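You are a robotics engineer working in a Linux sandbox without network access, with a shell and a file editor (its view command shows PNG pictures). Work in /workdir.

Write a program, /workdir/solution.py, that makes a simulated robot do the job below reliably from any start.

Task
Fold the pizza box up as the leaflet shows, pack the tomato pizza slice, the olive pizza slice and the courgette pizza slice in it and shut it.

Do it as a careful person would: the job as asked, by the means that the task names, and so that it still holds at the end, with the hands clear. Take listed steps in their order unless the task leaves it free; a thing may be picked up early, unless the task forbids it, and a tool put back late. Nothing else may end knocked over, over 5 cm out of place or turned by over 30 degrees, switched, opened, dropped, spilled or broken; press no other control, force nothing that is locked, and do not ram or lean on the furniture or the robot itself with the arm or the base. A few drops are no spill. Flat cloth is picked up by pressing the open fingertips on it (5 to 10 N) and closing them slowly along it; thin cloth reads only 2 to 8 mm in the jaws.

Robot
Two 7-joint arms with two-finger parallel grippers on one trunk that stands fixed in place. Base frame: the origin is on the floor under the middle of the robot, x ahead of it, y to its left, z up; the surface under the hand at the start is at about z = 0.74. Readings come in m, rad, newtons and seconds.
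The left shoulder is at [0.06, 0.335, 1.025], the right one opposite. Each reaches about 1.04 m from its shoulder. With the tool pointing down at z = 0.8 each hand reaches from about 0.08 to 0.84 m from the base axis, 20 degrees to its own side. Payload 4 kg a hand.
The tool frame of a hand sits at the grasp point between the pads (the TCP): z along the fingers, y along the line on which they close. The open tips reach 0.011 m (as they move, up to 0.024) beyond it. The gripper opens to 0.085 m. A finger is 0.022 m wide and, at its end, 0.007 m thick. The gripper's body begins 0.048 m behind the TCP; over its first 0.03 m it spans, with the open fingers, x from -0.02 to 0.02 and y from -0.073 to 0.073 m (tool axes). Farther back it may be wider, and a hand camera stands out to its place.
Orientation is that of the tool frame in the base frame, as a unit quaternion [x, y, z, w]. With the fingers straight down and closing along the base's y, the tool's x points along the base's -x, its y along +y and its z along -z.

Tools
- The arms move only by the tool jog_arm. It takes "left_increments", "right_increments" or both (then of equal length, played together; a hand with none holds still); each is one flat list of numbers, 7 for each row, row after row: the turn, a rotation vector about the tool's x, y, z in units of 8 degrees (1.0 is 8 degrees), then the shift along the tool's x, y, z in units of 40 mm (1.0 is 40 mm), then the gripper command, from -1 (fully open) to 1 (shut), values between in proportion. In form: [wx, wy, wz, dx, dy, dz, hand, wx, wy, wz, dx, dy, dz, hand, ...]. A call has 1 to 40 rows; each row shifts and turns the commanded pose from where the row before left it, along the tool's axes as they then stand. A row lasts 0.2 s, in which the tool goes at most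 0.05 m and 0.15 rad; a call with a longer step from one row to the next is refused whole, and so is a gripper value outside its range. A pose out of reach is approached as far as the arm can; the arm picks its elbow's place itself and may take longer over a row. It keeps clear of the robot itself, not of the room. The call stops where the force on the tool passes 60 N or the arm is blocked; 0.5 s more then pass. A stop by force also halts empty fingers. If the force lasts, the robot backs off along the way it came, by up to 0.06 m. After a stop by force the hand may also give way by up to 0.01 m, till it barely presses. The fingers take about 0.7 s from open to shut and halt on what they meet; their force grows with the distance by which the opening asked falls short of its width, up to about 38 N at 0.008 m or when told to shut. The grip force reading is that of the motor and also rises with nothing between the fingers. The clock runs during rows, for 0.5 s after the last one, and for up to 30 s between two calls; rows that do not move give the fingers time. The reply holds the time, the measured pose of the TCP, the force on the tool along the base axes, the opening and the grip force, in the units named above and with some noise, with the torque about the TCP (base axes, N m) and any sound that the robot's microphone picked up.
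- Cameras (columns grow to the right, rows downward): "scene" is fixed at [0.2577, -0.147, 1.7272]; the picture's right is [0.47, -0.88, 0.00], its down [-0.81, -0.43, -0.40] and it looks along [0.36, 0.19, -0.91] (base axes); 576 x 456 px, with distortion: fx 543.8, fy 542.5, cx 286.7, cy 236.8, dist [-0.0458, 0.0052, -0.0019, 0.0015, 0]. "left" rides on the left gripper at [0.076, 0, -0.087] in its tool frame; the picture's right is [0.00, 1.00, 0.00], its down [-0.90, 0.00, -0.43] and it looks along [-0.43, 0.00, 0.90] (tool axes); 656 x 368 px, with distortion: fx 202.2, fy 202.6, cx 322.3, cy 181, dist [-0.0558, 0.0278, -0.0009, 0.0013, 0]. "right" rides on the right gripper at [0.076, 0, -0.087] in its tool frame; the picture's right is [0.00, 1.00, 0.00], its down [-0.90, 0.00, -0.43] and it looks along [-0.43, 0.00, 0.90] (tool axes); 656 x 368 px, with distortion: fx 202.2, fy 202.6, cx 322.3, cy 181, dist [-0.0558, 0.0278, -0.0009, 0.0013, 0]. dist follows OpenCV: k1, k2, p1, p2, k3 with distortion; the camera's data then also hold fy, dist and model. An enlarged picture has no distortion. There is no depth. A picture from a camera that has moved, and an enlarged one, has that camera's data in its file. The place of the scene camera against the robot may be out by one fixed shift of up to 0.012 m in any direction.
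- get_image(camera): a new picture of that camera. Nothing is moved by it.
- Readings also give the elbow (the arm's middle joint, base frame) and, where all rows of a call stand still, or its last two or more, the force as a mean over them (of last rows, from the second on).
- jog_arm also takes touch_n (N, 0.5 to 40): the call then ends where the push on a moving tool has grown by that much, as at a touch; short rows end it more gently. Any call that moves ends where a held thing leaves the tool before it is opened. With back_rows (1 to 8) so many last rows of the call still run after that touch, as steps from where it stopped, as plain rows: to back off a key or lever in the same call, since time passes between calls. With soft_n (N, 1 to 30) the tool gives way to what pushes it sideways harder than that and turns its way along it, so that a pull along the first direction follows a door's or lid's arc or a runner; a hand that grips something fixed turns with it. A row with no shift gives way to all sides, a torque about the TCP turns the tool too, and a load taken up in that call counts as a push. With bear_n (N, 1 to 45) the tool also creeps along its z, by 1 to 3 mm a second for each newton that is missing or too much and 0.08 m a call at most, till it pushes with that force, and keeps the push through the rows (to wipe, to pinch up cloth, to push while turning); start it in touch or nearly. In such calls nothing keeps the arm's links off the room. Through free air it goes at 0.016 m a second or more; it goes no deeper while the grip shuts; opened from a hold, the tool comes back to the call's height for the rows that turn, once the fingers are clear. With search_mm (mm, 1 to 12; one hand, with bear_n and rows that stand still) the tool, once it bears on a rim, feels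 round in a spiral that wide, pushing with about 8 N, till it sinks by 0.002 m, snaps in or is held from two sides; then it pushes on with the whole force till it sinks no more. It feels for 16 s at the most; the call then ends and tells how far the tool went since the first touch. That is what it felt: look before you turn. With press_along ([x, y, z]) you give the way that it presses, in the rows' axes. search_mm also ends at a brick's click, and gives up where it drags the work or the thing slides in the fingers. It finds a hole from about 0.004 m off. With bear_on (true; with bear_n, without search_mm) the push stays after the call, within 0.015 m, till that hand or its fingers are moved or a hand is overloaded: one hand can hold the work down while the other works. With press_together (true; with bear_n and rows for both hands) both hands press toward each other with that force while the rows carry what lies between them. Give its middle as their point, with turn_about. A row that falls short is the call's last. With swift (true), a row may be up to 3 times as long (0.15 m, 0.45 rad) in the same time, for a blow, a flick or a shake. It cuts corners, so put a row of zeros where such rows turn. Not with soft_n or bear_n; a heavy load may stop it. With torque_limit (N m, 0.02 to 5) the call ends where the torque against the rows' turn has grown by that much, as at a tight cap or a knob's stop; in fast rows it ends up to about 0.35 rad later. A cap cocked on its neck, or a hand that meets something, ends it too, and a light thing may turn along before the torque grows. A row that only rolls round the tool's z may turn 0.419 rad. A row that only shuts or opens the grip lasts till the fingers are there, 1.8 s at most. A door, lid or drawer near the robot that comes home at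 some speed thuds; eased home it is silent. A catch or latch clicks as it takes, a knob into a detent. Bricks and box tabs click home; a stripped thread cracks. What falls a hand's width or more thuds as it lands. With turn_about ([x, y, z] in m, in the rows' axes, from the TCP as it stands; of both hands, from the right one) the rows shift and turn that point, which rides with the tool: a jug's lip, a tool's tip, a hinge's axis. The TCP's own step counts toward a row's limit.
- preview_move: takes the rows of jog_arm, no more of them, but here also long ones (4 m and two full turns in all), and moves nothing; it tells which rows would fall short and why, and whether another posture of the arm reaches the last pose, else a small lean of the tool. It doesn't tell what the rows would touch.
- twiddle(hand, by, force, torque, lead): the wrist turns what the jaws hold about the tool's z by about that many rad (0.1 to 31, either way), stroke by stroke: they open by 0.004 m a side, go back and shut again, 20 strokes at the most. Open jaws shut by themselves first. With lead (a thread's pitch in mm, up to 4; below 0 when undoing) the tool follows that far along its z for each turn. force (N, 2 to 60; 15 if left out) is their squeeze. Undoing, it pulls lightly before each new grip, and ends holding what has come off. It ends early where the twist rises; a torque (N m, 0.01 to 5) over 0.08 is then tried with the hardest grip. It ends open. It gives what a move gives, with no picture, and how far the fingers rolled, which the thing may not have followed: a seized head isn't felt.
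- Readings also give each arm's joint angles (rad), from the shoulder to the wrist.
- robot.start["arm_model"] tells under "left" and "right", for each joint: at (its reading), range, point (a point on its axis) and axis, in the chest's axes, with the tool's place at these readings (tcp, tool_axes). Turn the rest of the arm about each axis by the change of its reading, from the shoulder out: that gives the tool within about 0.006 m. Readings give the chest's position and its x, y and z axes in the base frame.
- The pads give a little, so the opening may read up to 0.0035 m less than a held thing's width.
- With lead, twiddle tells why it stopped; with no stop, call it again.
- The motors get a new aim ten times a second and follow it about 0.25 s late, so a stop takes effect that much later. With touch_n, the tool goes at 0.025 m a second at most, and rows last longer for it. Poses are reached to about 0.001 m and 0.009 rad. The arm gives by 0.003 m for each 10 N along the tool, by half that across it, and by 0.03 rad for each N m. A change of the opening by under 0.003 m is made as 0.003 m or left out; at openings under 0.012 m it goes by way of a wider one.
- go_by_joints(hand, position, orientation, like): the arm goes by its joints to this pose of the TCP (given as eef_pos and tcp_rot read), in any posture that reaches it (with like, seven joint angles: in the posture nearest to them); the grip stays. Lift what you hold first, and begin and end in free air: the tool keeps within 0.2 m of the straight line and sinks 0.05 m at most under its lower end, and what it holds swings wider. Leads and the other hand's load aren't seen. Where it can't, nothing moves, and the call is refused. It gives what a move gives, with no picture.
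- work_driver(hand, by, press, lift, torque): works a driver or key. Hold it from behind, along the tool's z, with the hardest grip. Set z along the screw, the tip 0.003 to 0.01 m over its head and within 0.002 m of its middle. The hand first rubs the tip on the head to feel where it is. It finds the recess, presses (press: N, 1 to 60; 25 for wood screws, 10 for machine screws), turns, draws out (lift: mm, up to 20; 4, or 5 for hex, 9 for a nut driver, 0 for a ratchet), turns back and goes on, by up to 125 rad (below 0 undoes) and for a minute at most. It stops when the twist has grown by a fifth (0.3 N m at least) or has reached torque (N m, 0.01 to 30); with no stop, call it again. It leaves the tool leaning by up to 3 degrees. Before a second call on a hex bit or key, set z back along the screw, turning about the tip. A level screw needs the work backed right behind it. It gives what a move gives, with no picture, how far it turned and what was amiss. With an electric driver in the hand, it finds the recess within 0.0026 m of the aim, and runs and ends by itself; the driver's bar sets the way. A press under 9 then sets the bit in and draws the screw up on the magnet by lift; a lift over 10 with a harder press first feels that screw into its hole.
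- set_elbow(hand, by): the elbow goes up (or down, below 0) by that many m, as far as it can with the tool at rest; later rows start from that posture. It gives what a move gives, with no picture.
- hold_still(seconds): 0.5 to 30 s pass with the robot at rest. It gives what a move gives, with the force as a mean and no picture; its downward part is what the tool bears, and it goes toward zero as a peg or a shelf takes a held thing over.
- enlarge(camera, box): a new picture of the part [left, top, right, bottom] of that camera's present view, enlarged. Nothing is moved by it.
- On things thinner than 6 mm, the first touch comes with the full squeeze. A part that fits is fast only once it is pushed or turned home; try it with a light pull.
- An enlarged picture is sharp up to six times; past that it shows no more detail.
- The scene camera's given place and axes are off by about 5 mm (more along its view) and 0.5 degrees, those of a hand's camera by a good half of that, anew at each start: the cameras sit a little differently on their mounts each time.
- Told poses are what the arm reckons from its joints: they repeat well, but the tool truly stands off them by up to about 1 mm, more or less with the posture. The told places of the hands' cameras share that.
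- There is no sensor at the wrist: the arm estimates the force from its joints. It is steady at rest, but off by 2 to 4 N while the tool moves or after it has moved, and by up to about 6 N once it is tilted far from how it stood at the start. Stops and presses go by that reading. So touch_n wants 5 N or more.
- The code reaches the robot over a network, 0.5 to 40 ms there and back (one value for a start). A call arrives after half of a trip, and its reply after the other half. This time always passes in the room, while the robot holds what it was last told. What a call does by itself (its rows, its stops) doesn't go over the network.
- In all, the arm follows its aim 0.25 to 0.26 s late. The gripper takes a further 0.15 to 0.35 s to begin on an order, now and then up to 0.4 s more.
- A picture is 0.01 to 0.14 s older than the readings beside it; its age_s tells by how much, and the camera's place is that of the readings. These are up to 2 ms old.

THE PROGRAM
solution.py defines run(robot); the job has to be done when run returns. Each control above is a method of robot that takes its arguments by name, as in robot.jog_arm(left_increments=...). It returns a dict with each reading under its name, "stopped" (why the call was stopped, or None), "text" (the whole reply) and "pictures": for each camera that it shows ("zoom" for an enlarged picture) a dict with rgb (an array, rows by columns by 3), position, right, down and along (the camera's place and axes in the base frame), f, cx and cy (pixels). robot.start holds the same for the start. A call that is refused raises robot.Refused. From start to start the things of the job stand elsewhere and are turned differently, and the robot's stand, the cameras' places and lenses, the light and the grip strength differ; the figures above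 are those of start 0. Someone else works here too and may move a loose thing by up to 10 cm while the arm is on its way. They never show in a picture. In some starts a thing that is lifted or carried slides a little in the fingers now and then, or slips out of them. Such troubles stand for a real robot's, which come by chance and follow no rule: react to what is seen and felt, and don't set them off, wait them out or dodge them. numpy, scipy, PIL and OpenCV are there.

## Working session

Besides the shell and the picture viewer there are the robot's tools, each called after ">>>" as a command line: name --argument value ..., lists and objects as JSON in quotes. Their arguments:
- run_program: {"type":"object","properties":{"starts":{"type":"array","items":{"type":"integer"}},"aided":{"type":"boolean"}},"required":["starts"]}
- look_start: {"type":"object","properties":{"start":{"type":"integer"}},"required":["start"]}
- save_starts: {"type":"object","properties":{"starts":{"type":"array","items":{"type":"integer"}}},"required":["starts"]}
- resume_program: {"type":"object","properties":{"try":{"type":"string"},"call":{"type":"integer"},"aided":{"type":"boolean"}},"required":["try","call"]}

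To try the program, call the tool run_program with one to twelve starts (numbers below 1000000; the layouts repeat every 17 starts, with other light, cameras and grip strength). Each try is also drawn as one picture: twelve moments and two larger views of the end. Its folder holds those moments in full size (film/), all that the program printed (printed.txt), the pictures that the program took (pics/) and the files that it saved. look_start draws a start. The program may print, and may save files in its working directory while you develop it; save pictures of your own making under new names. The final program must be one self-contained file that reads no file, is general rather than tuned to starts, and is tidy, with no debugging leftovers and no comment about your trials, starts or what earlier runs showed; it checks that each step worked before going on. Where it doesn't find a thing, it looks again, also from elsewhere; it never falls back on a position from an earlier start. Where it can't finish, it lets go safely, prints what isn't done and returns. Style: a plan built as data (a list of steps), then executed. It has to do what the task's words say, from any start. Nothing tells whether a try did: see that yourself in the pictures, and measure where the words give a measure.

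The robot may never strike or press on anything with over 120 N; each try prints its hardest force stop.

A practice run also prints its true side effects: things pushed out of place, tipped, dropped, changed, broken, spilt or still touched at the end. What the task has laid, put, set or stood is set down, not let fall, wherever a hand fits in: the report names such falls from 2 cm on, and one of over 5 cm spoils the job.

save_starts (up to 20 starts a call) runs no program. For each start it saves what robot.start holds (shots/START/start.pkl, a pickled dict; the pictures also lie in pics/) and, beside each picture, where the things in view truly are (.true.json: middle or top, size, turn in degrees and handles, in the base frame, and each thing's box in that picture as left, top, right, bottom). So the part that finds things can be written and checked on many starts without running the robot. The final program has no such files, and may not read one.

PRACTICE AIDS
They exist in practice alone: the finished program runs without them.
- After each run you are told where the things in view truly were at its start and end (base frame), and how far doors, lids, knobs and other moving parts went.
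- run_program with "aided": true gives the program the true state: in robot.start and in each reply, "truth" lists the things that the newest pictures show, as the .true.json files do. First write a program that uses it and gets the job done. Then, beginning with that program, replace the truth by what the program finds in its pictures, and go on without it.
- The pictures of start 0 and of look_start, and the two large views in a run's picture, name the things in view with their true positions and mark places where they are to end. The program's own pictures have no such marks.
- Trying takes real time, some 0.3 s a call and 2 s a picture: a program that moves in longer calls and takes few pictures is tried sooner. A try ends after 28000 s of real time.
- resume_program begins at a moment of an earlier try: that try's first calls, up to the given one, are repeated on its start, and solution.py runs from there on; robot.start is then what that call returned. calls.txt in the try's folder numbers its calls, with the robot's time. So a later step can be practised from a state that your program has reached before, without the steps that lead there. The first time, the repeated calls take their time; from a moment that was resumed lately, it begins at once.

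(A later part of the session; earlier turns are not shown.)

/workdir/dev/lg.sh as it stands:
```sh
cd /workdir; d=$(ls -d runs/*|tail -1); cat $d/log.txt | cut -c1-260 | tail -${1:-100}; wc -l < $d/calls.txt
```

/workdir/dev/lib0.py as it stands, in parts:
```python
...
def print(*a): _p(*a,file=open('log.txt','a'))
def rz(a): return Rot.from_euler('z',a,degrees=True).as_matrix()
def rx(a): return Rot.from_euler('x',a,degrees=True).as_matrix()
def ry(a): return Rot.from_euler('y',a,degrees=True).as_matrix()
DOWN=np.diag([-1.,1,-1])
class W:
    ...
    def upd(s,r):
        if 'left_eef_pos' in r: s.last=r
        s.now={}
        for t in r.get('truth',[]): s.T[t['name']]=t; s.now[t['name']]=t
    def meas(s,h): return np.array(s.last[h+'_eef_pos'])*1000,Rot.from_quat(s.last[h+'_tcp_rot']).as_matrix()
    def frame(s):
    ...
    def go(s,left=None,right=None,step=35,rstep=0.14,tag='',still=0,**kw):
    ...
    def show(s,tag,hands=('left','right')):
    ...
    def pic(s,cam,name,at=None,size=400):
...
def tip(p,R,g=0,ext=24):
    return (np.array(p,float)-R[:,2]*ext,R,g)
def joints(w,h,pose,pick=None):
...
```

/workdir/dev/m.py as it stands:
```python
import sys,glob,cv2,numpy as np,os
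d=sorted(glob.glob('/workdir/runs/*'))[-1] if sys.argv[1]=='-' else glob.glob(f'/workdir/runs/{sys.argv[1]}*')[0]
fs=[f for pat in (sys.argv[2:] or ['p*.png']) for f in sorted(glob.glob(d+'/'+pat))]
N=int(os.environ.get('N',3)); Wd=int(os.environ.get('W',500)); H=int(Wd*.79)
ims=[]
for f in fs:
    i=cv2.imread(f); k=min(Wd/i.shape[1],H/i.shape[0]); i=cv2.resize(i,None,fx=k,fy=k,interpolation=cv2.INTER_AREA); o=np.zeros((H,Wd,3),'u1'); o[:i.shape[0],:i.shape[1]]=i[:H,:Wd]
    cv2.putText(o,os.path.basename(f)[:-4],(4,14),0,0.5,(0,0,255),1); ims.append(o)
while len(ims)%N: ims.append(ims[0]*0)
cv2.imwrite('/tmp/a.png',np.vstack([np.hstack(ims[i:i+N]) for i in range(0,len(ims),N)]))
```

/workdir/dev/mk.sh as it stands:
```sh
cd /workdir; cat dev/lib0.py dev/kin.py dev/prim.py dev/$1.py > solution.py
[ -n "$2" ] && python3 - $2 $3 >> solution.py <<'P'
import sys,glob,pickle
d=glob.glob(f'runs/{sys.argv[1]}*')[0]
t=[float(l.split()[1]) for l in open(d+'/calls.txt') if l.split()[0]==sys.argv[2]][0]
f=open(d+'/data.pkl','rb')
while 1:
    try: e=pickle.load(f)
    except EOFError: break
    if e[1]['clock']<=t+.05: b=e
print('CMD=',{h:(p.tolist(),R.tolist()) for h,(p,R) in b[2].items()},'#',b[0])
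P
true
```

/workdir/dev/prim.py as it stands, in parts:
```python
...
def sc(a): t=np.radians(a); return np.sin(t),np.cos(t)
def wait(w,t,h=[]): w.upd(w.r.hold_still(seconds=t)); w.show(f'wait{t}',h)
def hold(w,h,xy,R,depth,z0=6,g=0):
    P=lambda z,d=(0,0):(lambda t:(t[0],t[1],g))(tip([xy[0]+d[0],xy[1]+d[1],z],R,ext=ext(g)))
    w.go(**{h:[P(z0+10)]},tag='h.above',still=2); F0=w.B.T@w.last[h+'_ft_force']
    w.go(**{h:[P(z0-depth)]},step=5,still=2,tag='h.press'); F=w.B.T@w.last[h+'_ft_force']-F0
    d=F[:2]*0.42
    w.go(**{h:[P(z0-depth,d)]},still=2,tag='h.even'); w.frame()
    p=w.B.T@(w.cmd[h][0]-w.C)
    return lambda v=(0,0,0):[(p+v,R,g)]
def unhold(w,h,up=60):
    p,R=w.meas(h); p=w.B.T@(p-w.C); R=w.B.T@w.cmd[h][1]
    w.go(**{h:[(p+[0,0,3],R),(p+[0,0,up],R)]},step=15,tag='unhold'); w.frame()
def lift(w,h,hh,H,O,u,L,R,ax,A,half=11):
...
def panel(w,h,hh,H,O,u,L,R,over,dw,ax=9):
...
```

View /tmp/a.png

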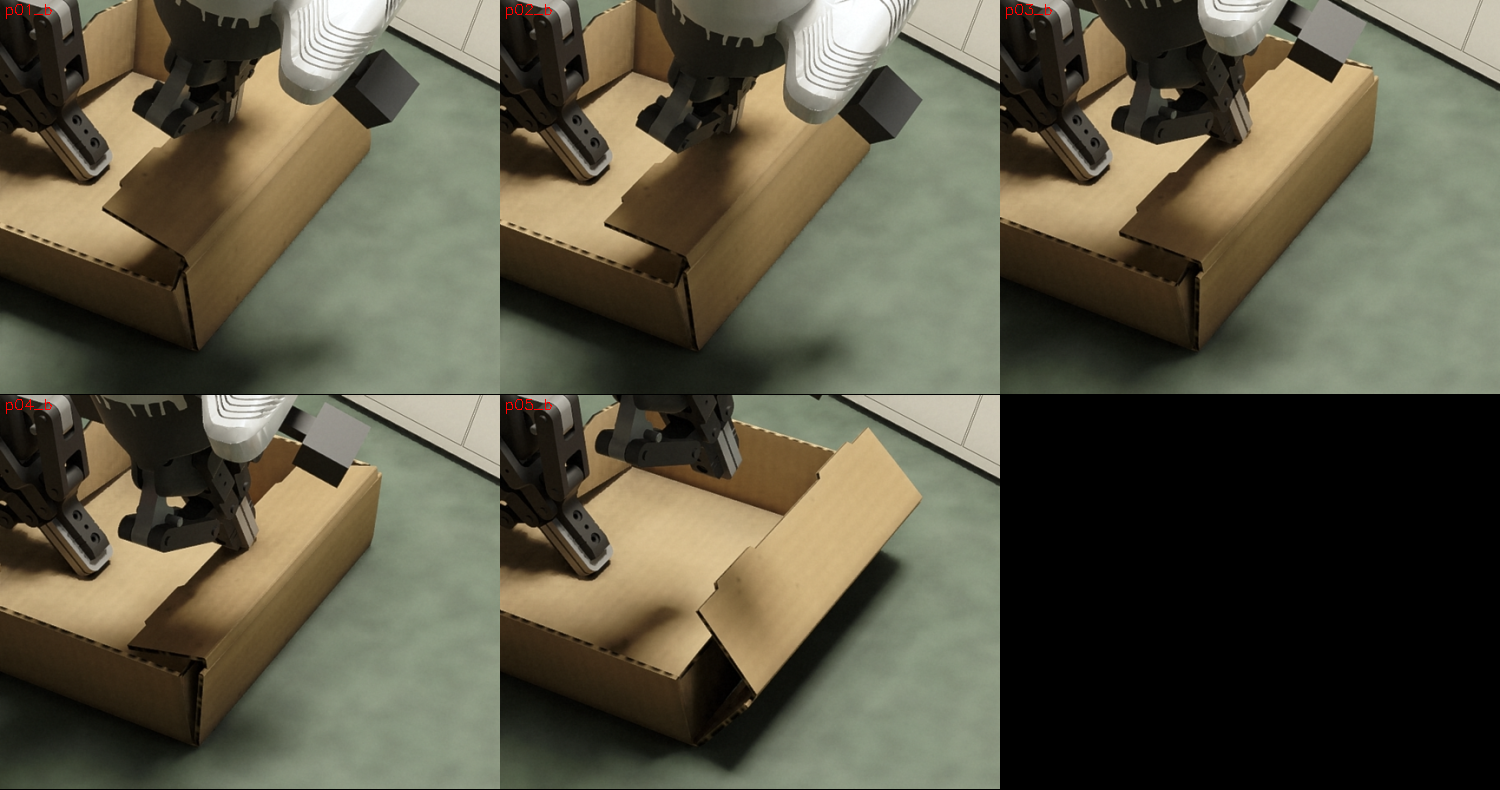

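```bash
cd /workdir
cat >> dev/prim.py <<'E'
FING=np.array([(sx*w_,sy*b,-h) for h,w_,b in [(h,11,np.interp(h,[0,10,30,50],[7,13,14,30])) for h in range(0,51,2)] for sx in(1,-1) for sy in(1,-1)])
def ear2(w,h,sx,sy,R,a0=-45,a1=170,dw=0):
    Fp=FING@R.T; zl=Fp[:,2].min()
    def E(a,gap=0,up=0):
        s,c=sc(a); d=np.array([-sx*s,sy*c,0]); n=np.array([sx*c,sy*s,0])
        z=np.interp(a,[100,150],[28,12])-zl; r=np.interp(a,[100,150],[36,46])
        P=Fp[Fp[:,2]+z<=51]
        return tip(np.array([sx*91.5,sy*78.2,z+up])+d*r+n*(1.5+gap-(P@n).min()),R)
    w.go(**{h:[E(a0,6,70),E(a0,6)]},tag='e.start')
    w.go(**{h:[E(a) for a in range(a0,121,15)]},step=12,tag='e.120',still=2)
    w.go(**{h:[E(a) for a in (135,150,160,a1)]},step=8,tag='e.over',still=2)
    if dw: wait(w,dw)
    w.go(**{h:[E(a) for a in (160,150,135,120,105,90,75)]+[E(75,4,60)]},step=12,tag='e.back',still=2)
def nudge(w,h,sx,y,R,x=90.5):
    Fp=FING@R.T; n=np.array([sx,0,0]); z=36-Fp[:,2].min(); P=Fp[Fp[:,2]+z<=52]
    N=lambda x,up=0: tip(np.array([0,y,z+up])+n*(x-(P@n).min()),R)
    w.go(**{h:[N(115,60),N(115)]},tag='n.start')
    w.go(**{h:[N(x)]},step=6,tag='n.in',still=2)
    w.go(**{h:[N(112),N(112,60)]},step=10,tag='n.out',still=2)
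def front(w,H):
    R=rz(90)@DOWN
    joints(w,'right',tip([0,-210,100],R))
    T=lift(w,'right','left',H,[0,-132.6,0],[0,-1,0],55.4,R,9,list(range(2,20,2))+list(range(20,51,3)))
    T=lambda a,z:tip([0,-81.5-a-11,z],R)
    def P(a,ch): s,c=sc(a); return T(ch*c,max(3,ch*s-16))
    w.go(right=[P(*a) for a in [(8,104),(14,102),(20,101),(30,100),(40,99),(50,98),(60,97),(70,96)]],step=6,tag='f70',still=2)
    w.go(right=[T(15,80),T(-8,80)],step=6,tag='f.90',still=2)
    w.go(right=[T(60,70),T(100,70)],step=8,tag='f.rel',still=2)
def roll(w):
    def C(y,z,lam):
        R=rx(lam)@ry(-20)@rz(90)@DOWN; s,c=sc(lam)
        return tip([10,y+11*c-2.4*s,z+11*s+2.4*c],R)
    joints(w,'right',C(-200,75,20))
    P=[[(-190,55,20),(-150,58,20),(-125,70,20),(-95,82,20),(-70,83,20)],[(-57,78,20),(-48,71,20)],[(-52,65,20)],[(-53,58,20),(-53,52,20)],[(-55,40,20)],[(-58,32,20)],[(-63,26,10)],[(-69,22,0)],[(-73,20,0)],[(-77,19,0)],[(-81,18,-2)]]
    for i,Q in enumerate(P):
        r=w.go(right=[C(*q) for q in Q],step=8 if i==0 else 4,rstep=.05,tag=f'r{Q[-1]}',still=2)
        for l in w.last['text'].split('\n'):
            if 'ound' in l or 'lick' in l: print(l)
        if i in(3,5,7,10): w.pic('scene','b',[0,-70,40],260)
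        if r['stopped']: break
    w.go(right=[C(-50,25,0),C(-50,90,0)],step=6,tag='rel',still=2)
    w.pic('scene','b',[0,-70,40],260)
E
cat > dev/e11.py <<'E'
def run(robot):
    w=W(robot); w.frame()
    RH=rz(-10)@rx(45)@DOWN
    w.go(left=[tip([-165,10,200],DOWN)],right=[tip([-60,-350,200],DOWN)],tag='L above')
    joints(w,'right',tip([0,-15,100],RH))
    H=hold(w,'right',(0,-15),RH,28)
    panel(w,'left','right',H,[-91.5,-15,0],[-1,0,0],51.5,DOWN,159,[7])
    w.go(left=[tip([-120,60,150],DOWN),tip([150,60,150],DOWN)],tag='cross'); w.frame()
    panel(w,'left','right',H,[91.5,-15,0],[1,0,0],51.5,DOWN,164,[7])
    ear2(w,'left',1,1,DOWN)
    ear2(w,'left',-1,1,DOWN)
    unhold(w,'right',100)
    w.go(right=[tip([0,-250,150],RH)])
    RH2=rx(-40)@DOWN
    joints(w,'left',tip([0,40,100],RH2))
    H=hold(w,'left',(0,40),RH2,20)
    joints(w,'right',tip([-140,-120,120],DOWN))
    ear2(w,'right',-1,-1,DOWN)
    nudge(w,'right',-1,-50,DOWN)
    RR=rx(12)@ry(-22)@rz(180)@DOWN
    joints(w,'right',tip([120,-130,120],RR))
    ear2(w,'right',1,-1,RR)
    nudge(w,'right',1,-60,RR)
    w.frame(); w.pic('scene','b',[0,0,50],400)
    front(w,H)
    roll(w)
E
sh dev/mk.sh e11
```

```text
(no output)
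```

>>> run_program --starts '[11]' --aided true

```text
start 11: the program ran to its end; ended at 246 s after 88 calls; force stops 0; side effects: pizza box is still touched; picture: runs/019_start11/film.png
truly, at the start (base frame, m): pizza box middle [0.589, 0.226, 0.741], turned 0.0 degrees; tomato pizza slice middle [0.524, -0.095, 0.762], turned -154.0 degrees; pizza box inside top [0.589, 0.227, 0.743], turned 0.0 degrees; olive pizza slice middle [0.555, -0.167, 0.762], turned -160.0 degrees; courgette pizza slice middle [0.585, -0.239, 0.762], turned -160.0 degrees; pizza board middle [0.555, -0.167, 0.746], turned -157.0 degrees; pizza box back wall middle [0.589, 0.333, 0.741], turned to -0.0 degrees (shut 90.0, open 0.0); pizza box left back ear middle [0.472, 0.332, 0.741], turned to 0.0 degrees (shut 90.0, open 0.0); pizza box left side middle [0.472, 0.225, 0.741], turned to 0.0 degrees (shut 90.0, open 0.0); pizza box lid middle [0.588, 0.435, 0.741], turned to 0.0 degrees (shut 90.0, open 0.0); pizza box left lid wing middle [0.482, 0.438, 0.741], turned to 0.0 degrees (shut 90.0, open 0.0); pizza box right back ear middle [0.706, 0.333, 0.741], turned to 0.0 degrees (shut 90.0, open 0.0); pizza box right side middle [0.706, 0.226, 0.741], turned to 0.0 degrees (shut 90.0, open 0.0); pizza box right lid wing middle [0.695, 0.439, 0.741], turned to 0.0 degrees (shut 90.0, open 0.0); pizza box front wall middle [0.59, 0.118, 0.741], turned to -0.0 degrees (shut 90.0, open 0.0); pizza box left front ear middle [0.473, 0.118, 0.741], turned to -0.0 degrees (shut 90.0, open 0.0)
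truly, at the end (base frame, m): pizza box middle [0.593, 0.226, 0.741], turned 0.0 degrees; tomato pizza slice middle [0.524, -0.095, 0.762], turned -154.0 degrees; pizza box inside top [0.593, 0.227, 0.743], turned 0.0 degrees; olive pizza slice middle [0.555, -0.167, 0.762], turned -160.0 degrees; courgette pizza slice middle [0.585, -0.239, 0.762], turned -160.0 degrees; pizza box back wall middle [0.592, 0.333, 0.742], turned to 0.0 degrees (shut 90.0, open 0.0); pizza box right back ear middle [0.656, 0.305, 0.768], turned to 88.3 degrees (shut 90.0, open 0.0); pizza box left back ear middle [0.529, 0.306, 0.767], turned to 84.7 degrees (shut 90.0, open 0.0); pizza box inner wall middle [0.593, 0.131, 0.802], turned to 73.8 degrees (shut 90.0, open 0.0); pizza box wall top middle [0.593, 0.112, 0.785], turned to 20.3 degrees (shut 90.0, open 0.0); pizza box left side middle [0.501, 0.225, 0.767], turned to 89.4 degrees (shut 90.0, open 0.0); pizza box right side middle [0.685, 0.226, 0.767], turned to 88.5 degrees (shut 90.0, open 0.0); pizza box front wall middle [0.593, 0.128, 0.762], turned to 51.9 degrees (shut 90.0, open 0.0); pizza box right front ear middle [0.656, 0.146, 0.768], turned to 86.2 degrees (shut 90.0, open 0.0); pizza box left front ear middle [0.531, 0.146, 0.767], turned to 86.9 degrees (shut 90.0, open 0.0); pizza box lid middle [0.592, 0.435, 0.742], turned to -0.0 degrees (shut 90.0, open 0.0)
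truly, parts that move: pizza box back wall turns from 90 (shut) to 0 (open) degrees: -0 at the start, -0 to -0 on the way, 0 at the end; pizza box left back ear turns from 90 (shut) to 0 (open) degrees: 0 at the start, -56.6 to 163.2 on the way, 84.7 at the end; pizza box left side turns from 90 (shut) to 0 (open) degrees: 0 at the start, 0 to 154.1 on the way, 89.4 at the end; pizza box lid turns from 90 (shut) to 0 (open) degrees: 0 at the start, 0 to 0 on the way, -0 at the end; pizza box left lid wing turns from 90 (shut) to 0 (open) degrees: 0 at the start, 0 to 0.1 on the way, 0.1 at the end; pizza box right back ear turns from 90 (shut) to 0 (open) degrees: 0 at the start, -41.6 to 170 on the way, 88.3 at the end; pizza box right side turns from 90 (shut) to 0 (open) degrees: 0 at the start, 0 to 150.2 on the way, 88.5 at the end; pizza box right lid wing turns from 90 (shut) to 0 (open) degrees: 0 at the start, 0 to 0.1 on the way, 0.1 at the end
```

```bash
cd /workdir; sh dev/lg.sh 120 | grep -vE "above|down|open|e.up|p.up|joints|h.press|p.in|p.lift"; N=3 W=500 python3 dev/m.py -
```

```text
14 h.even r: e5.6,6.1,27.8 r2.0 F-1.1,-0.1,29.2  | 
28 p.rel l: e0.7,-0.3,0.2 F0.4,-0.1,0.3 r: e5.7,6.1,27.9 r2.1 F0.0,3.0,29.3  | ls=19.3
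31 p.80 l: e-1.2,0.2,0.4 F-2.3,-0.9,0.1  | ls=82.0
34 over159 l: e-3.4,-0.0,6.5 F-10.9,0.3,14.9  | lbe=-28.7 lfe=-28.7 ls=147.8
41 wait7  | lbe=-56.6 lfe=-56.7 ls=154.1
44 back l: e0.3,0.3,0.6 F0.7,-0.5,0.2  | lbe=-29.5 lfe=-29.5 ls=90.6
48 cross l: e0.2,0.2,-0.1 F-0.1,-0.4,0.2  | 
62 p.rel l: e0.5,-0.0,0.0 F1.3,-0.4,0.5 r: e5.6,6.2,28.0 r2.0 F-0.8,0.3,29.0  | rs=22.5
65 p.80 l: e1.0,0.3,0.9 F3.3,-0.6,0.3  | rs=82.3
68 over164 l: e5.3,0.0,12.4 r1.0 F4.8,0.1,14.8  | rbe=-19.5 rfe=-19.6 rs=144.1
75 wait7  | rbe=-41.6 rfe=-41.7 rs=150.2
79 back l: e0.9,-0.8,1.3 F0.2,-0.2,-0.9  | rbe=-18.7 rfe=-18.7 rs=87.9
83 e.start l: e0.6,-0.6,0.8 F0.6,-0.2,0.5  | 
87 e.120 l: e0.4,-0.4,1.3 F-0.2,0.7,1.4  | fw=0.9 ls=90.5 rbe=119.2 rs=90.9 box=589,227,2.0,0
89 e.over l: e-0.5,-0.7,0.8 F0.5,0.8,0.1  | rbe=170.0 rs=82.3
94 e.back l: e0.6,-0.8,1.4 F-0.6,-0.1,-0.9  | rbe=88.4 rs=82.0
96 e.start l: e-0.1,-1.3,1.1 F0.2,-0.4,-0.9  | lbe=-29.4
100 e.120 l: e0.3,-0.9,1.3 F0.3,1.8,-0.3  | fw=0.7 lbe=112.5 ls=91.3 box=592,227,1.0,0
102 e.over l: e0.8,-1.4,1.0 F0.7,0.4,-0.1  | lbe=163.2 ls=85.3
107 e.back l: e0.4,-1.8,1.0 F0.3,-0.8,0.3  | lbe=84.8 ls=84.7
109 unhold r: e0.2,-0.1,-0.4 F-0.7,1.5,-0.6  | box=592,226,1.0,0
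112  r: e0.4,1.0,-0.7 F0.2,1.1,-0.5  | 
128 h.even l: e3.9,-1.1,19.5 r1.1 F-0.6,0.4,33.3  | 
137 e.start r: e0.2,0.8,0.4 F0.1,1.2,1.2  | 
141 e.120 r: e0.2,0.2,0.2 F-0.5,1.6,-1.1  | fw=0 lfe=115.9 ls=91.3
144 e.over r: e0.4,0.7,0.4 F1.0,2.3,-0.7  | lfe=165.7 ls=86.0
148 e.back r: e-0.1,0.8,0.2 F-0.2,0.8,1.0  | lfe=86.3 ls=85.4
150 n.start r: e0.3,0.7,-0.4 F-0.7,2.1,1.3  | 
152 n.in r: e-1.1,0.6,0.1 F-3.2,1.1,-1.1  | ls=91.9
154 n.out r: e-0.6,0.5,-0.1 F0.1,2.8,-0.1  | ls=91.4
165 e.start r: e1.0,-0.2,-0.4 F-0.5,1.6,-1.6  | 
170 e.120 r: e0.6,-0.5,0.7 F1.4,2.4,-1.7  | rfe=117.0 rs=91.2
172 e.over r: e0.2,-0.4,0.5 F-0.9,2.1,-1.5  | rfe=165.1 rs=80.1
177 e.back r: e0.6,-0.6,-0.4 F-0.3,0.4,-1.7  | rfe=85.9
178 n.start r: e0.3,-0.9,0.3 F0.9,1.5,-2.5  | 
180 n.in r: e1.0,-0.9,0.2 F-0.3,2.2,-2.1  | rs=91.3
183 n.out r: e0.7,-0.4,1.0 F-0.8,2.2,-0.6  | rs=88.5
207 p.rel l: e4.1,-1.2,19.7 r1.0 F0.3,0.1,33.2 r: e0.6,-0.5,0.5 F0.6,1.4,1.1  | fw=0.7 iw=16.7 wt=3.9
212 f70 r: e0.8,-1.6,2.0 F-0.1,-0.6,2.7  | fw=47.7 iw=35.1 lfe=86.8 ls=89.7 wt=14.7 box=593,227,1.0,0
214 f.90 r: e0.0,-0.5,1.6 F-0.0,-0.1,2.8  | fw=83.4 iw=28.1 lfe=89.2 ls=89.4 rfe=89.0 rs=87.6 wt=11.1
218 f.rel r: e0.2,-0.3,0.3 F0.8,1.8,-0.1  | fw=39.7 iw=17.0 lfe=86.3 rfe=85.9 wt=4.2
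226 r(-70, 83, 20) r: e0.1,0.2,0.1 F0.4,-0.3,0.2  | fw=90.5 iw=30.6 lfe=90.1 ls=89.0 rfe=90.1 rs=87.1 wt=13.0
229 r(-48, 71, 20) r: e0.4,-1.0,0.3 F0.6,-2.7,1.1  | iw=41.5 wt=25.7
230 r(-52, 65, 20) r: e-0.6,2.4,3.7 F1.8,3.2,4.6  | iw=44.1 lfe=90.0 rfe=90.0 wt=25.5
232 r(-53, 52, 20) r: e-0.7,2.2,3.9 F-0.7,1.9,4.5  | fw=87.9 iw=68.0 lfe=89.5 rfe=89.4 wt=28.9
233 r(-55, 40, 20) r: e-0.6,2.5,3.3 F0.7,1.2,4.6  | fw=89.4 iw=92.2 lfe=89.6 rfe=89.6
235 r(-58, 32, 20) r: e-0.8,2.3,2.7 F-1.3,1.0,2.6  | fw=86.9 iw=108.8 lfe=89.4 rfe=89.3 rs=87.2 wt=28.3
237 r(-63, 26, 10) r: e-1.1,3.2,2.7 F0.6,2.4,0.6  | fw=89.1 iw=121.5 lfe=89.5 rfe=89.5 rs=87.8 wt=27.7
238 r(-69, 22, 0) r: e-1.5,4.4,2.7 F2.0,6.6,3.2  | fw=90.5 iw=129.7 lfe=90.0 rfe=89.8 rs=88.1 wt=29.1
240 r(-73, 20, 0) r: e-1.8,6.4,3.6 r0.9 F1.6,8.0,1.6  | iw=128.9 lfe=89.9 ls=89.1 rs=88.3 wt=34.4
241 r(-77, 19, 0) r: e-1.7,8.3,3.4 r1.1 F1.9,11.7,2.0  | fw=90.6 iw=127.6 ls=89.3 rfe=89.9 rs=88.6 wt=40.4 box=593,226,0.0,0
242 r(-81, 18, -2) r: e-2.4,9.3,3.3 r1.2 F2.4,13.2,0.9  | iw=126.2 lfe=90.0 ls=89.4 rs=88.7 wt=45.8
246 rel r: e-0.1,-0.2,0.9 F1.7,0.4,-2.4  | fw=51.9 iw=73.8 lfe=86.9 rfe=86.2 rs=88.5 wt=20.3
88
```

View /tmp/a.png

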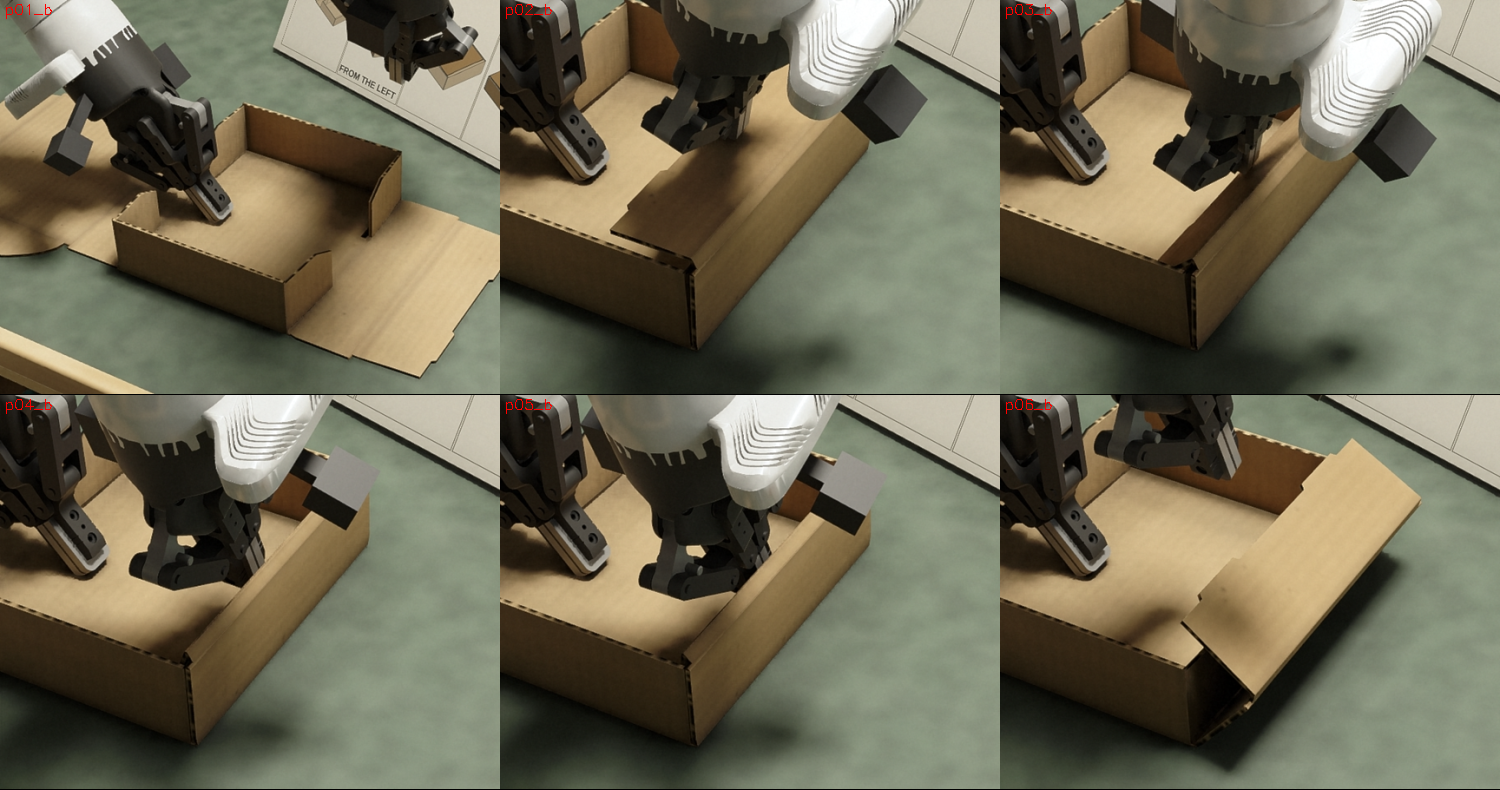

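```bash
cd /workdir
tail -6 runs/019*/calls.txt
cat > dev/e12.py <<'E'
def snd(w):
    for l in w.last['text'].split('\n'):
        if 'ound' in l or 'lick' in l: print(l)
def run(robot):
    w=W(robot); w.frame()
    p=w.B.T@(w.cmd['left'][0]-w.C); RH=w.B.T@w.cmd['left'][1]
    H=lambda v=(0,0,0):[(p+v,RH,0)]
    def C(y,z,lam):
        R=rx(lam)@ry(-20)@rz(90)@DOWN; s,c=sc(lam)
        return tip([10,y+11*c-2.4*s,z+11*s+2.4*c],R)
    for (y,z,l),hy in [((-84,15,-3),8),((-87,12,-4),11),((-90,9,-4),14),((-92,6,-4),16),((-92,2,-4),16)]:
        r=w.go(right=[C(y,z,l)],left=H((0,hy,-3)),step=3,tag=f'r{y},{z}',still=2); snd(w)
        if r['stopped']: break
    w.pic('scene','b',[0,-70,40],260)
    w.go(right=[C(-72,18,0),C(-50,25,0),C(-50,90,0)],left=H(),step=6,tag='rel',still=2); snd(w)
    w.pic('scene','b',[0,-70,40],260)
E
```

```text
83 239.7 s jog_arm
84 241.0 s jog_arm
85 242.1 s jog_arm
86 242.1 s enlarge
87 246.4 s jog_arm
88 246.4 s enlarge
```

```bash
cd /workdir; sh dev/mk.sh e12 019 85
```

```text
(no output)
```

>>> resume_program --try "019_start11" --call 85 --aided true

```text
start 11: the program ran to its end; ended at 254 s after 9 calls; force stops 0; side effects: pizza box is still touched; picture: runs/020_start11/film.png
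truly, at the start (base frame, m): pizza box middle [0.589, 0.226, 0.741], turned 0.0 degrees; tomato pizza slice middle [0.524, -0.095, 0.762], turned -154.0 degrees; pizza box inside top [0.589, 0.227, 0.743], turned 0.0 degrees; olive pizza slice middle [0.555, -0.167, 0.762], turned -160.0 degrees; courgette pizza slice middle [0.585, -0.239, 0.762], turned -160.0 degrees; pizza board middle [0.555, -0.167, 0.746], turned -157.0 degrees; pizza box back wall middle [0.589, 0.333, 0.741], turned to -0.0 degrees (shut 90.0, open 0.0); pizza box left back ear middle [0.472, 0.332, 0.741], turned to 0.0 degrees (shut 90.0, open 0.0); pizza box left side middle [0.472, 0.225, 0.741], turned to 0.0 degrees (shut 90.0, open 0.0); pizza box lid middle [0.588, 0.435, 0.741], turned to 0.0 degrees (shut 90.0, open 0.0); pizza box left lid wing middle [0.482, 0.438, 0.741], turned to 0.0 degrees (shut 90.0, open 0.0); pizza box right back ear middle [0.706, 0.333, 0.741], turned to 0.0 degrees (shut 90.0, open 0.0); pizza box right side middle [0.706, 0.226, 0.741], turned to 0.0 degrees (shut 90.0, open 0.0); pizza box right lid wing middle [0.695, 0.439, 0.741], turned to 0.0 degrees (shut 90.0, open 0.0); pizza box front wall middle [0.59, 0.118, 0.741], turned to -0.0 degrees (shut 90.0, open 0.0); pizza box left front ear middle [0.473, 0.118, 0.741], turned to -0.0 degrees (shut 90.0, open 0.0)
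truly, at the end (base frame, m): pizza box middle [0.593, 0.226, 0.741], turned 0.0 degrees; tomato pizza slice middle [0.524, -0.095, 0.762], turned -154.0 degrees; pizza box inside top [0.593, 0.227, 0.743], turned 0.0 degrees; olive pizza slice middle [0.555, -0.167, 0.762], turned -160.0 degrees; courgette pizza slice middle [0.585, -0.239, 0.762], turned -160.0 degrees; pizza box back wall middle [0.592, 0.333, 0.741], turned to 0.0 degrees (shut 90.0, open 0.0); pizza box left back ear middle [0.529, 0.306, 0.767], turned to 84.7 degrees (shut 90.0, open 0.0); pizza box right back ear middle [0.656, 0.305, 0.768], turned to 88.3 degrees (shut 90.0, open 0.0); pizza box inner wall middle [0.593, 0.136, 0.798], turned to 73.9 degrees (shut 90.0, open 0.0); pizza box wall top middle [0.593, 0.112, 0.785], turned to 32.9 degrees (shut 90.0, open 0.0); pizza box left side middle [0.501, 0.225, 0.767], turned to 89.7 degrees (shut 90.0, open 0.0); pizza box right side middle [0.685, 0.226, 0.767], turned to 88.5 degrees (shut 90.0, open 0.0); pizza box front wall middle [0.593, 0.128, 0.762], turned to 52.2 degrees (shut 90.0, open 0.0); pizza box right front ear middle [0.656, 0.146, 0.768], turned to 86.2 degrees (shut 90.0, open 0.0); pizza box left front ear middle [0.531, 0.146, 0.767], turned to 87.1 degrees (shut 90.0, open 0.0); pizza box lid middle [0.592, 0.435, 0.742], turned to -0.0 degrees (shut 90.0, open 0.0)
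truly, parts that move: pizza box back wall turns from 90 (shut) to 0 (open) degrees: -0 at the start, -0 to -0 on the way, 0 at the end; pizza box left back ear turns from 90 (shut) to 0 (open) degrees: 0 at the start, -56.6 to 163.2 on the way, 84.7 at the end; pizza box left side turns from 90 (shut) to 0 (open) degrees: 0 at the start, 0 to 154.1 on the way, 89.7 at the end; pizza box lid turns from 90 (shut) to 0 (open) degrees: 0 at the start, 0 to 0 on the way, -0 at the end; pizza box left lid wing turns from 90 (shut) to 0 (open) degrees: 0 at the start, 0 to 0.1 on the way, 0.1 at the end; pizza box right back ear turns from 90 (shut) to 0 (open) degrees: 0 at the start, -41.6 to 170 on the way, 88.3 at the end; pizza box right side turns from 90 (shut) to 0 (open) degrees: 0 at the start, 0 to 150.2 on the way, 88.5 at the end; pizza box right lid wing turns from 90 (shut) to 0 (open) degrees: 0 at the start, 0 to 0.1 on the way, 0.1 at the end
```

```bash
cd /workdir; sh dev/lg.sh 120; N=2 W=560 python3 dev/m.py -
```

```text
244 r-84,15 l: e3.9,-9.6,22.4 r1.9 F0.8,-10.8,35.8 r: e-2.6,10.0,5.5 r1.4 F1.6,13.6,4.8  | fw=90.7 iw=123.4 lbe=84.7 lfe=90.0 ls=89.6 rbe=88.3 rfe=90.0 rs=88.9 wt=55.0 box=593,226,0.0,0
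245 r-87,12 l: e3.9,-12.5,22.4 r2.3 F1.2,-15.8,35.8 r: e-2.7,12.5,8.2 r1.6 F4.2,19.3,6.2  | fw=90.6 iw=121.4 ls=89.7 rs=89.0 wt=58.0
246 r-90,9 l: e3.9,-15.4,22.4 r2.5 F2.1,-18.9,35.8 r: e-2.6,15.5,10.9 r1.6 F5.0,22.7,9.2  | fw=90.5 iw=120.5 lfe=89.9 rfe=89.9 wt=58.9
248 r-92,6 l: e3.8,-16.4,22.4 r2.6 F2.5,-21.1,36.2 r: e-2.6,17.4,13.8 r1.6 F6.1,26.2,12.2  | iw=119.8 wt=59.6
249 r-92,2 l: e3.7,-16.3,22.4 r2.6 F2.5,-21.0,36.1 r: e-2.7,17.4,17.6 r1.6 F4.4,24.6,17.1  | fw=90.4 iw=118.7 wt=60.8
254 rel l: e3.9,-0.9,19.6 r1.0 F-2.2,1.3,33.5 r: e-0.7,-0.0,0.9 F0.1,-0.1,-1.7  | fw=52.2 iw=73.9 lfe=87.1 rfe=86.2 rs=88.5 wt=32.9
94
```

View /tmp/a.png

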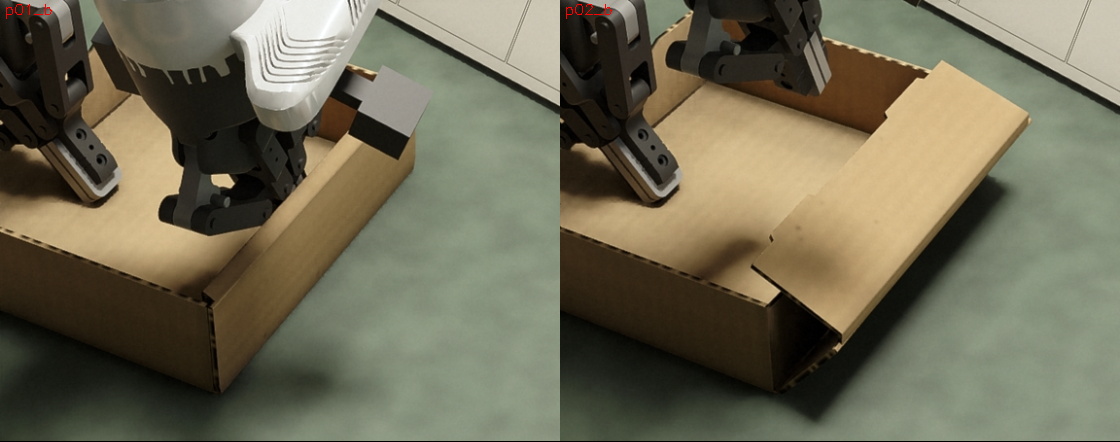

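```bash
cd /workdir
cat > dev/e12.py <<'E'
def snd(w):
    for l in w.last['text'].split('\n'):
        if 'ound' in l or 'lick' in l: print(l)
def run(robot):
    w=W(robot); w.frame()
    p=w.B.T@(w.cmd['left'][0]-w.C); RH=w.B.T@w.cmd['left'][1]
    H=lambda v=(0,0,0):[(p+v,RH,0)]
    def C(y,z,lam):
        R=rx(lam)@ry(-20)@rz(90)@DOWN; s,c=sc(lam)
        return tip([10,y+11*c-2.4*s,z+11*s+2.4*c],R)
    for (y,z,l),hy in [((-81,8,-2),6),((-80,0,-2),6),((-80,-6,-2),6),((-80,-11,-2),6)]:
        r=w.go(right=[C(y,z,l)],left=H((0,hy,0)),step=3,tag=f'r{y},{z}',still=2); snd(w)
        if r['stopped']: break
    w.pic('scene','b',[0,-70,40],200)
    R=w.cmd['right'][1]
    for f in (38,45):
        r=robot.jog_arm(right_increments=[0,0,0,0,0,0,1]*12,bear_n=f,bear_on=True,press_along=list(R.T@[0,0,-1.])); w.upd(r); w.show(f'bear{f}'); snd(w); print(r['text'][:300])
    w.pic('scene','b',[0,-70,40],200)
    w.cmd['right']=w.meas('right')
    w.go(right=[C(-72,30,0),C(-50,35,0),C(-50,90,0)],left=H(),step=6,tag='rel',still=2); snd(w)
    w.pic('scene','b',[0,-70,40],260)
E
sh dev/mk.sh e12 019 85
```

```text
(no output)
```

>>> resume_program --try "019_start11" --call 85 --aided true

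```text
start 11: the program ran to its end; ended at 259 s after 11 calls; force stops 0; side effects: pizza box is still touched; pizza box inner is still touched; picture: runs/021_start11/film.png
truly, at the start (base frame, m): pizza box middle [0.589, 0.226, 0.741], turned 0.0 degrees; tomato pizza slice middle [0.524, -0.095, 0.762], turned -154.0 degrees; pizza box inside top [0.589, 0.227, 0.743], turned 0.0 degrees; olive pizza slice middle [0.555, -0.167, 0.762], turned -160.0 degrees; courgette pizza slice middle [0.585, -0.239, 0.762], turned -160.0 degrees; pizza board middle [0.555, -0.167, 0.746], turned -157.0 degrees; pizza box back wall middle [0.589, 0.333, 0.741], turned to -0.0 degrees (shut 90.0, open 0.0); pizza box left back ear middle [0.472, 0.332, 0.741], turned to 0.0 degrees (shut 90.0, open 0.0); pizza box left side middle [0.472, 0.225, 0.741], turned to 0.0 degrees (shut 90.0, open 0.0); pizza box lid middle [0.588, 0.435, 0.741], turned to 0.0 degrees (shut 90.0, open 0.0); pizza box left lid wing middle [0.482, 0.438, 0.741], turned to 0.0 degrees (shut 90.0, open 0.0); pizza box right back ear middle [0.706, 0.333, 0.741], turned to 0.0 degrees (shut 90.0, open 0.0); pizza box right side middle [0.706, 0.226, 0.741], turned to 0.0 degrees (shut 90.0, open 0.0); pizza box right lid wing middle [0.695, 0.439, 0.741], turned to 0.0 degrees (shut 90.0, open 0.0); pizza box front wall middle [0.59, 0.118, 0.741], turned to -0.0 degrees (shut 90.0, open 0.0); pizza box left front ear middle [0.473, 0.118, 0.741], turned to -0.0 degrees (shut 90.0, open 0.0)
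truly, at the end (base frame, m): pizza box middle [0.593, 0.226, 0.741], turned 0.0 degrees; tomato pizza slice middle [0.524, -0.095, 0.762], turned -154.0 degrees; pizza box inside top [0.593, 0.228, 0.743], turned 0.0 degrees; olive pizza slice middle [0.555, -0.167, 0.762], turned -160.0 degrees; courgette pizza slice middle [0.585, -0.239, 0.762], turned -160.0 degrees; pizza box inner wall middle [0.593, 0.144, 0.793], turned to 83.3 degrees (shut 90.0, open 0.0); pizza box back wall middle [0.592, 0.333, 0.741], turned to 0.0 degrees (shut 90.0, open 0.0); pizza box wall top middle [0.594, 0.119, 0.789], turned to 34.5 degrees (shut 90.0, open 0.0); pizza box right back ear middle [0.656, 0.305, 0.768], turned to 88.3 degrees (shut 90.0, open 0.0); pizza box left back ear middle [0.529, 0.306, 0.767], turned to 84.7 degrees (shut 90.0, open 0.0); pizza box front wall middle [0.594, 0.131, 0.764], turned to 59.8 degrees (shut 90.0, open 0.0); pizza box left front ear middle [0.531, 0.146, 0.767], turned to 87.6 degrees (shut 90.0, open 0.0); pizza box left side middle [0.501, 0.225, 0.767], turned to 89.6 degrees (shut 90.0, open 0.0); pizza box right side middle [0.685, 0.226, 0.767], turned to 88.5 degrees (shut 90.0, open 0.0); pizza box lid middle [0.592, 0.435, 0.741], turned to -0.0 degrees (shut 90.0, open 0.0); pizza box left lid wing middle [0.485, 0.438, 0.742], turned to 0.1 degrees (shut 90.0, open 0.0)
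truly, parts that move: pizza box back wall turns from 90 (shut) to 0 (open) degrees: -0 at the start, -0 to -0 on the way, 0 at the end; pizza box left back ear turns from 90 (shut) to 0 (open) degrees: 0 at the start, 0 to 84.7 on the way, 84.7 at the end; pizza box left side turns from 90 (shut) to 0 (open) degrees: 0 at the start, 0 to 89.6 on the way, 89.6 at the end; pizza box lid turns from 90 (shut) to 0 (open) degrees: 0 at the start, 0 to 0 on the way, -0 at the end; pizza box left lid wing turns from 90 (shut) to 0 (open) degrees: 0 at the start, 0 to 0.1 on the way, 0.1 at the end; pizza box right back ear turns from 90 (shut) to 0 (open) degrees: 0 at the start, 0 to 88.3 on the way, 88.3 at the end; pizza box right side turns from 90 (shut) to 0 (open) degrees: 0 at the start, 0 to 88.9 on the way, 88.5 at the end; pizza box right lid wing turns from 90 (shut) to 0 (open) degrees: 0 at the start, 0 to 0 on the way, 0 at the end
```

```bash
cd /workdir; sh dev/lg.sh 120; N=3 W=560 python3 dev/m.py -
```

```text
244 r-81,8 l: e4.0,-7.7,19.4 r1.6 F-0.1,-8.8,31.4 r: e-2.7,8.8,6.6 r0.7 F-1.0,13.5,3.6  | fw=90.6 iw=122.7 lbe=84.7 lfe=90.0 ls=89.6 rbe=88.3 rs=88.9 wt=53.6 box=593,226,0.0,0
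245 r-80,0 l: e4.0,-7.7,19.4 r1.6 F-0.2,-8.5,31.5 r: e-3.3,7.9,5.0 F0.3,11.1,6.0  | iw=122.0 wt=55.0
247 r-80,-6 l: e4.0,-7.7,19.4 r1.5 F-0.0,-8.6,31.3 r: e-3.3,8.0,7.8 F0.9,9.6,8.7  | fw=90.5 iw=121.4 wt=55.4
248 r-80,-11 l: e4.0,-7.7,19.4 r1.5 F0.3,-8.6,31.1 r: e-3.3,8.0,12.4 F-1.4,7.4,15.1  | iw=121.3 wt=55.5
251 bear38 l: e4.0,-7.6,19.5 r1.5 F1.2,-8.4,30.1 r: e-3.2,8.1,11.7 r1.0 F-9.0,-0.6,38.4  | iw=121.2 wt=55.7
clock: 251.1
left_eef_pos: [0.5927, 0.2817, 0.7641]
left_tcp_rot: [0.001, 0.935, -0.353, 0.006]
left_ft_force: [1.2, -8.4, 30.1]
left_mean force: [1.06, -8.46, 30.24]
left_ft_torque: [-0.52, 0.25, 0.26]
left_opening: 0.0
left_finger_force: 16.6
left_joint angles: [-0.859, 1.59, -1.464, 1.428, -2.229
254 bear45 l: e4.0,-7.5,19.5 r1.7 F1.4,-8.2,29.8 r: e-3.1,8.2,11.6 r1.1 F-11.6,-3.2,44.7  | iw=121.1 wt=55.8
clock: 253.9
left_eef_pos: [0.5927, 0.2818, 0.7641]
left_tcp_rot: [0.001, 0.935, -0.354, 0.007]
left_ft_force: [1.4, -8.2, 29.8]
left_mean force: [1.43, -8.33, 29.88]
left_ft_torque: [-0.51, 0.24, 0.28]
left_opening: 0.0
left_finger_force: 16.3
left_joint angles: [-0.859, 1.59, -1.464, 1.428, -2.229
259 rel l: e4.2,-1.6,19.5 r1.0 F-1.3,-0.7,32.3 r: e4.1,-7.5,-35.6 r1.0 F-1.1,0.7,-1.2  | fw=59.8 iw=83.3 lfe=87.6 rs=88.5 wt=34.5
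96
```

View /tmp/a.png

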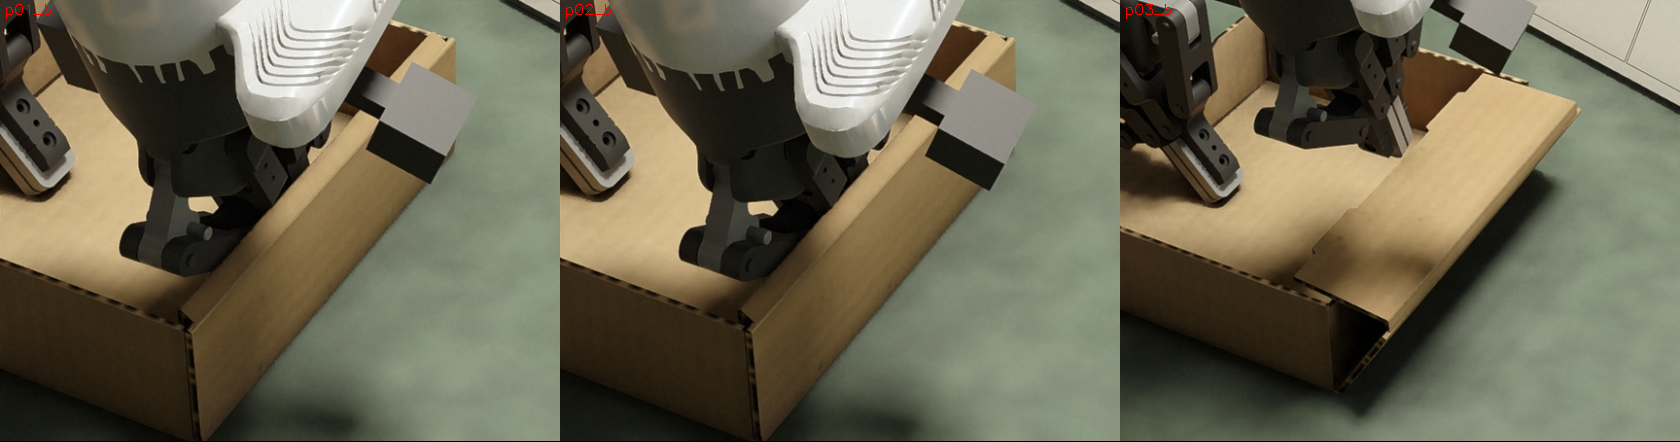

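```bash
cd /workdir
awk '$2>212 && $2<232' runs/019*/calls.txt
cat > dev/e13.py <<'E'
def snd(w):
    for l in w.last['text'].split('\n'):
        if 'ound' in l or 'lick' in l: print(l)
def run(robot):
    w=W(robot); w.frame()
    p=w.B.T@(w.cmd['left'][0]-w.C); RH=w.B.T@w.cmd['left'][1]
    H=lambda v=(0,0,0):[(p+v,RH,0)]
    def C(y,z,lam):
        R=rx(lam)@ry(-20)@rz(90)@DOWN; s,c=sc(lam)
        return tip([10,y+11*c-2.4*s,z+11*s+2.4*c],R)
    P=[[(-190,55,20),(-150,58,20),(-125,66,10),(-105,72,5),(-90,72,0)],[(-78,67,0)],[(-70,60,0)],[(-66,54,0)],[(-64,46,0)],[(-64,38,0)],[(-65,31,0)],[(-63,24,0)],[(-68,18,0)],[(-74,15,0)],[(-79,12,0)],[(-84,10,-2)]]
    for i,Q in enumerate(P):
        r=w.go(right=[C(*q) for q in Q],left=H((0,[-4,-5,-3,0,0,0,0,0,3,5,7,9][i],0)),step=8 if i==0 else 3,rstep=.05,tag=f'r{Q[-1]}',still=2); snd(w)
        if i in(2,5,11): w.pic('scene','b',[0,-70,40],260)
        if r['stopped']: break
    w.go(right=[C(-50,25,0),C(-50,90,0)],left=H(),step=6,tag='rel',still=2)
    w.pic('scene','b',[0,-70,40],260)
E
```

```text
69 214.3 s jog_arm
70 218.0 s jog_arm
71 221.0 s go_by_joints
72 226.3 s jog_arm
73 228.6 s jog_arm
74 229.9 s jog_arm
75 231.7 s jog_arm
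76 231.7 s enlarge
```

```bash
cd /workdir; sh dev/mk.sh e13 019 71
```

```text
(no output)
```

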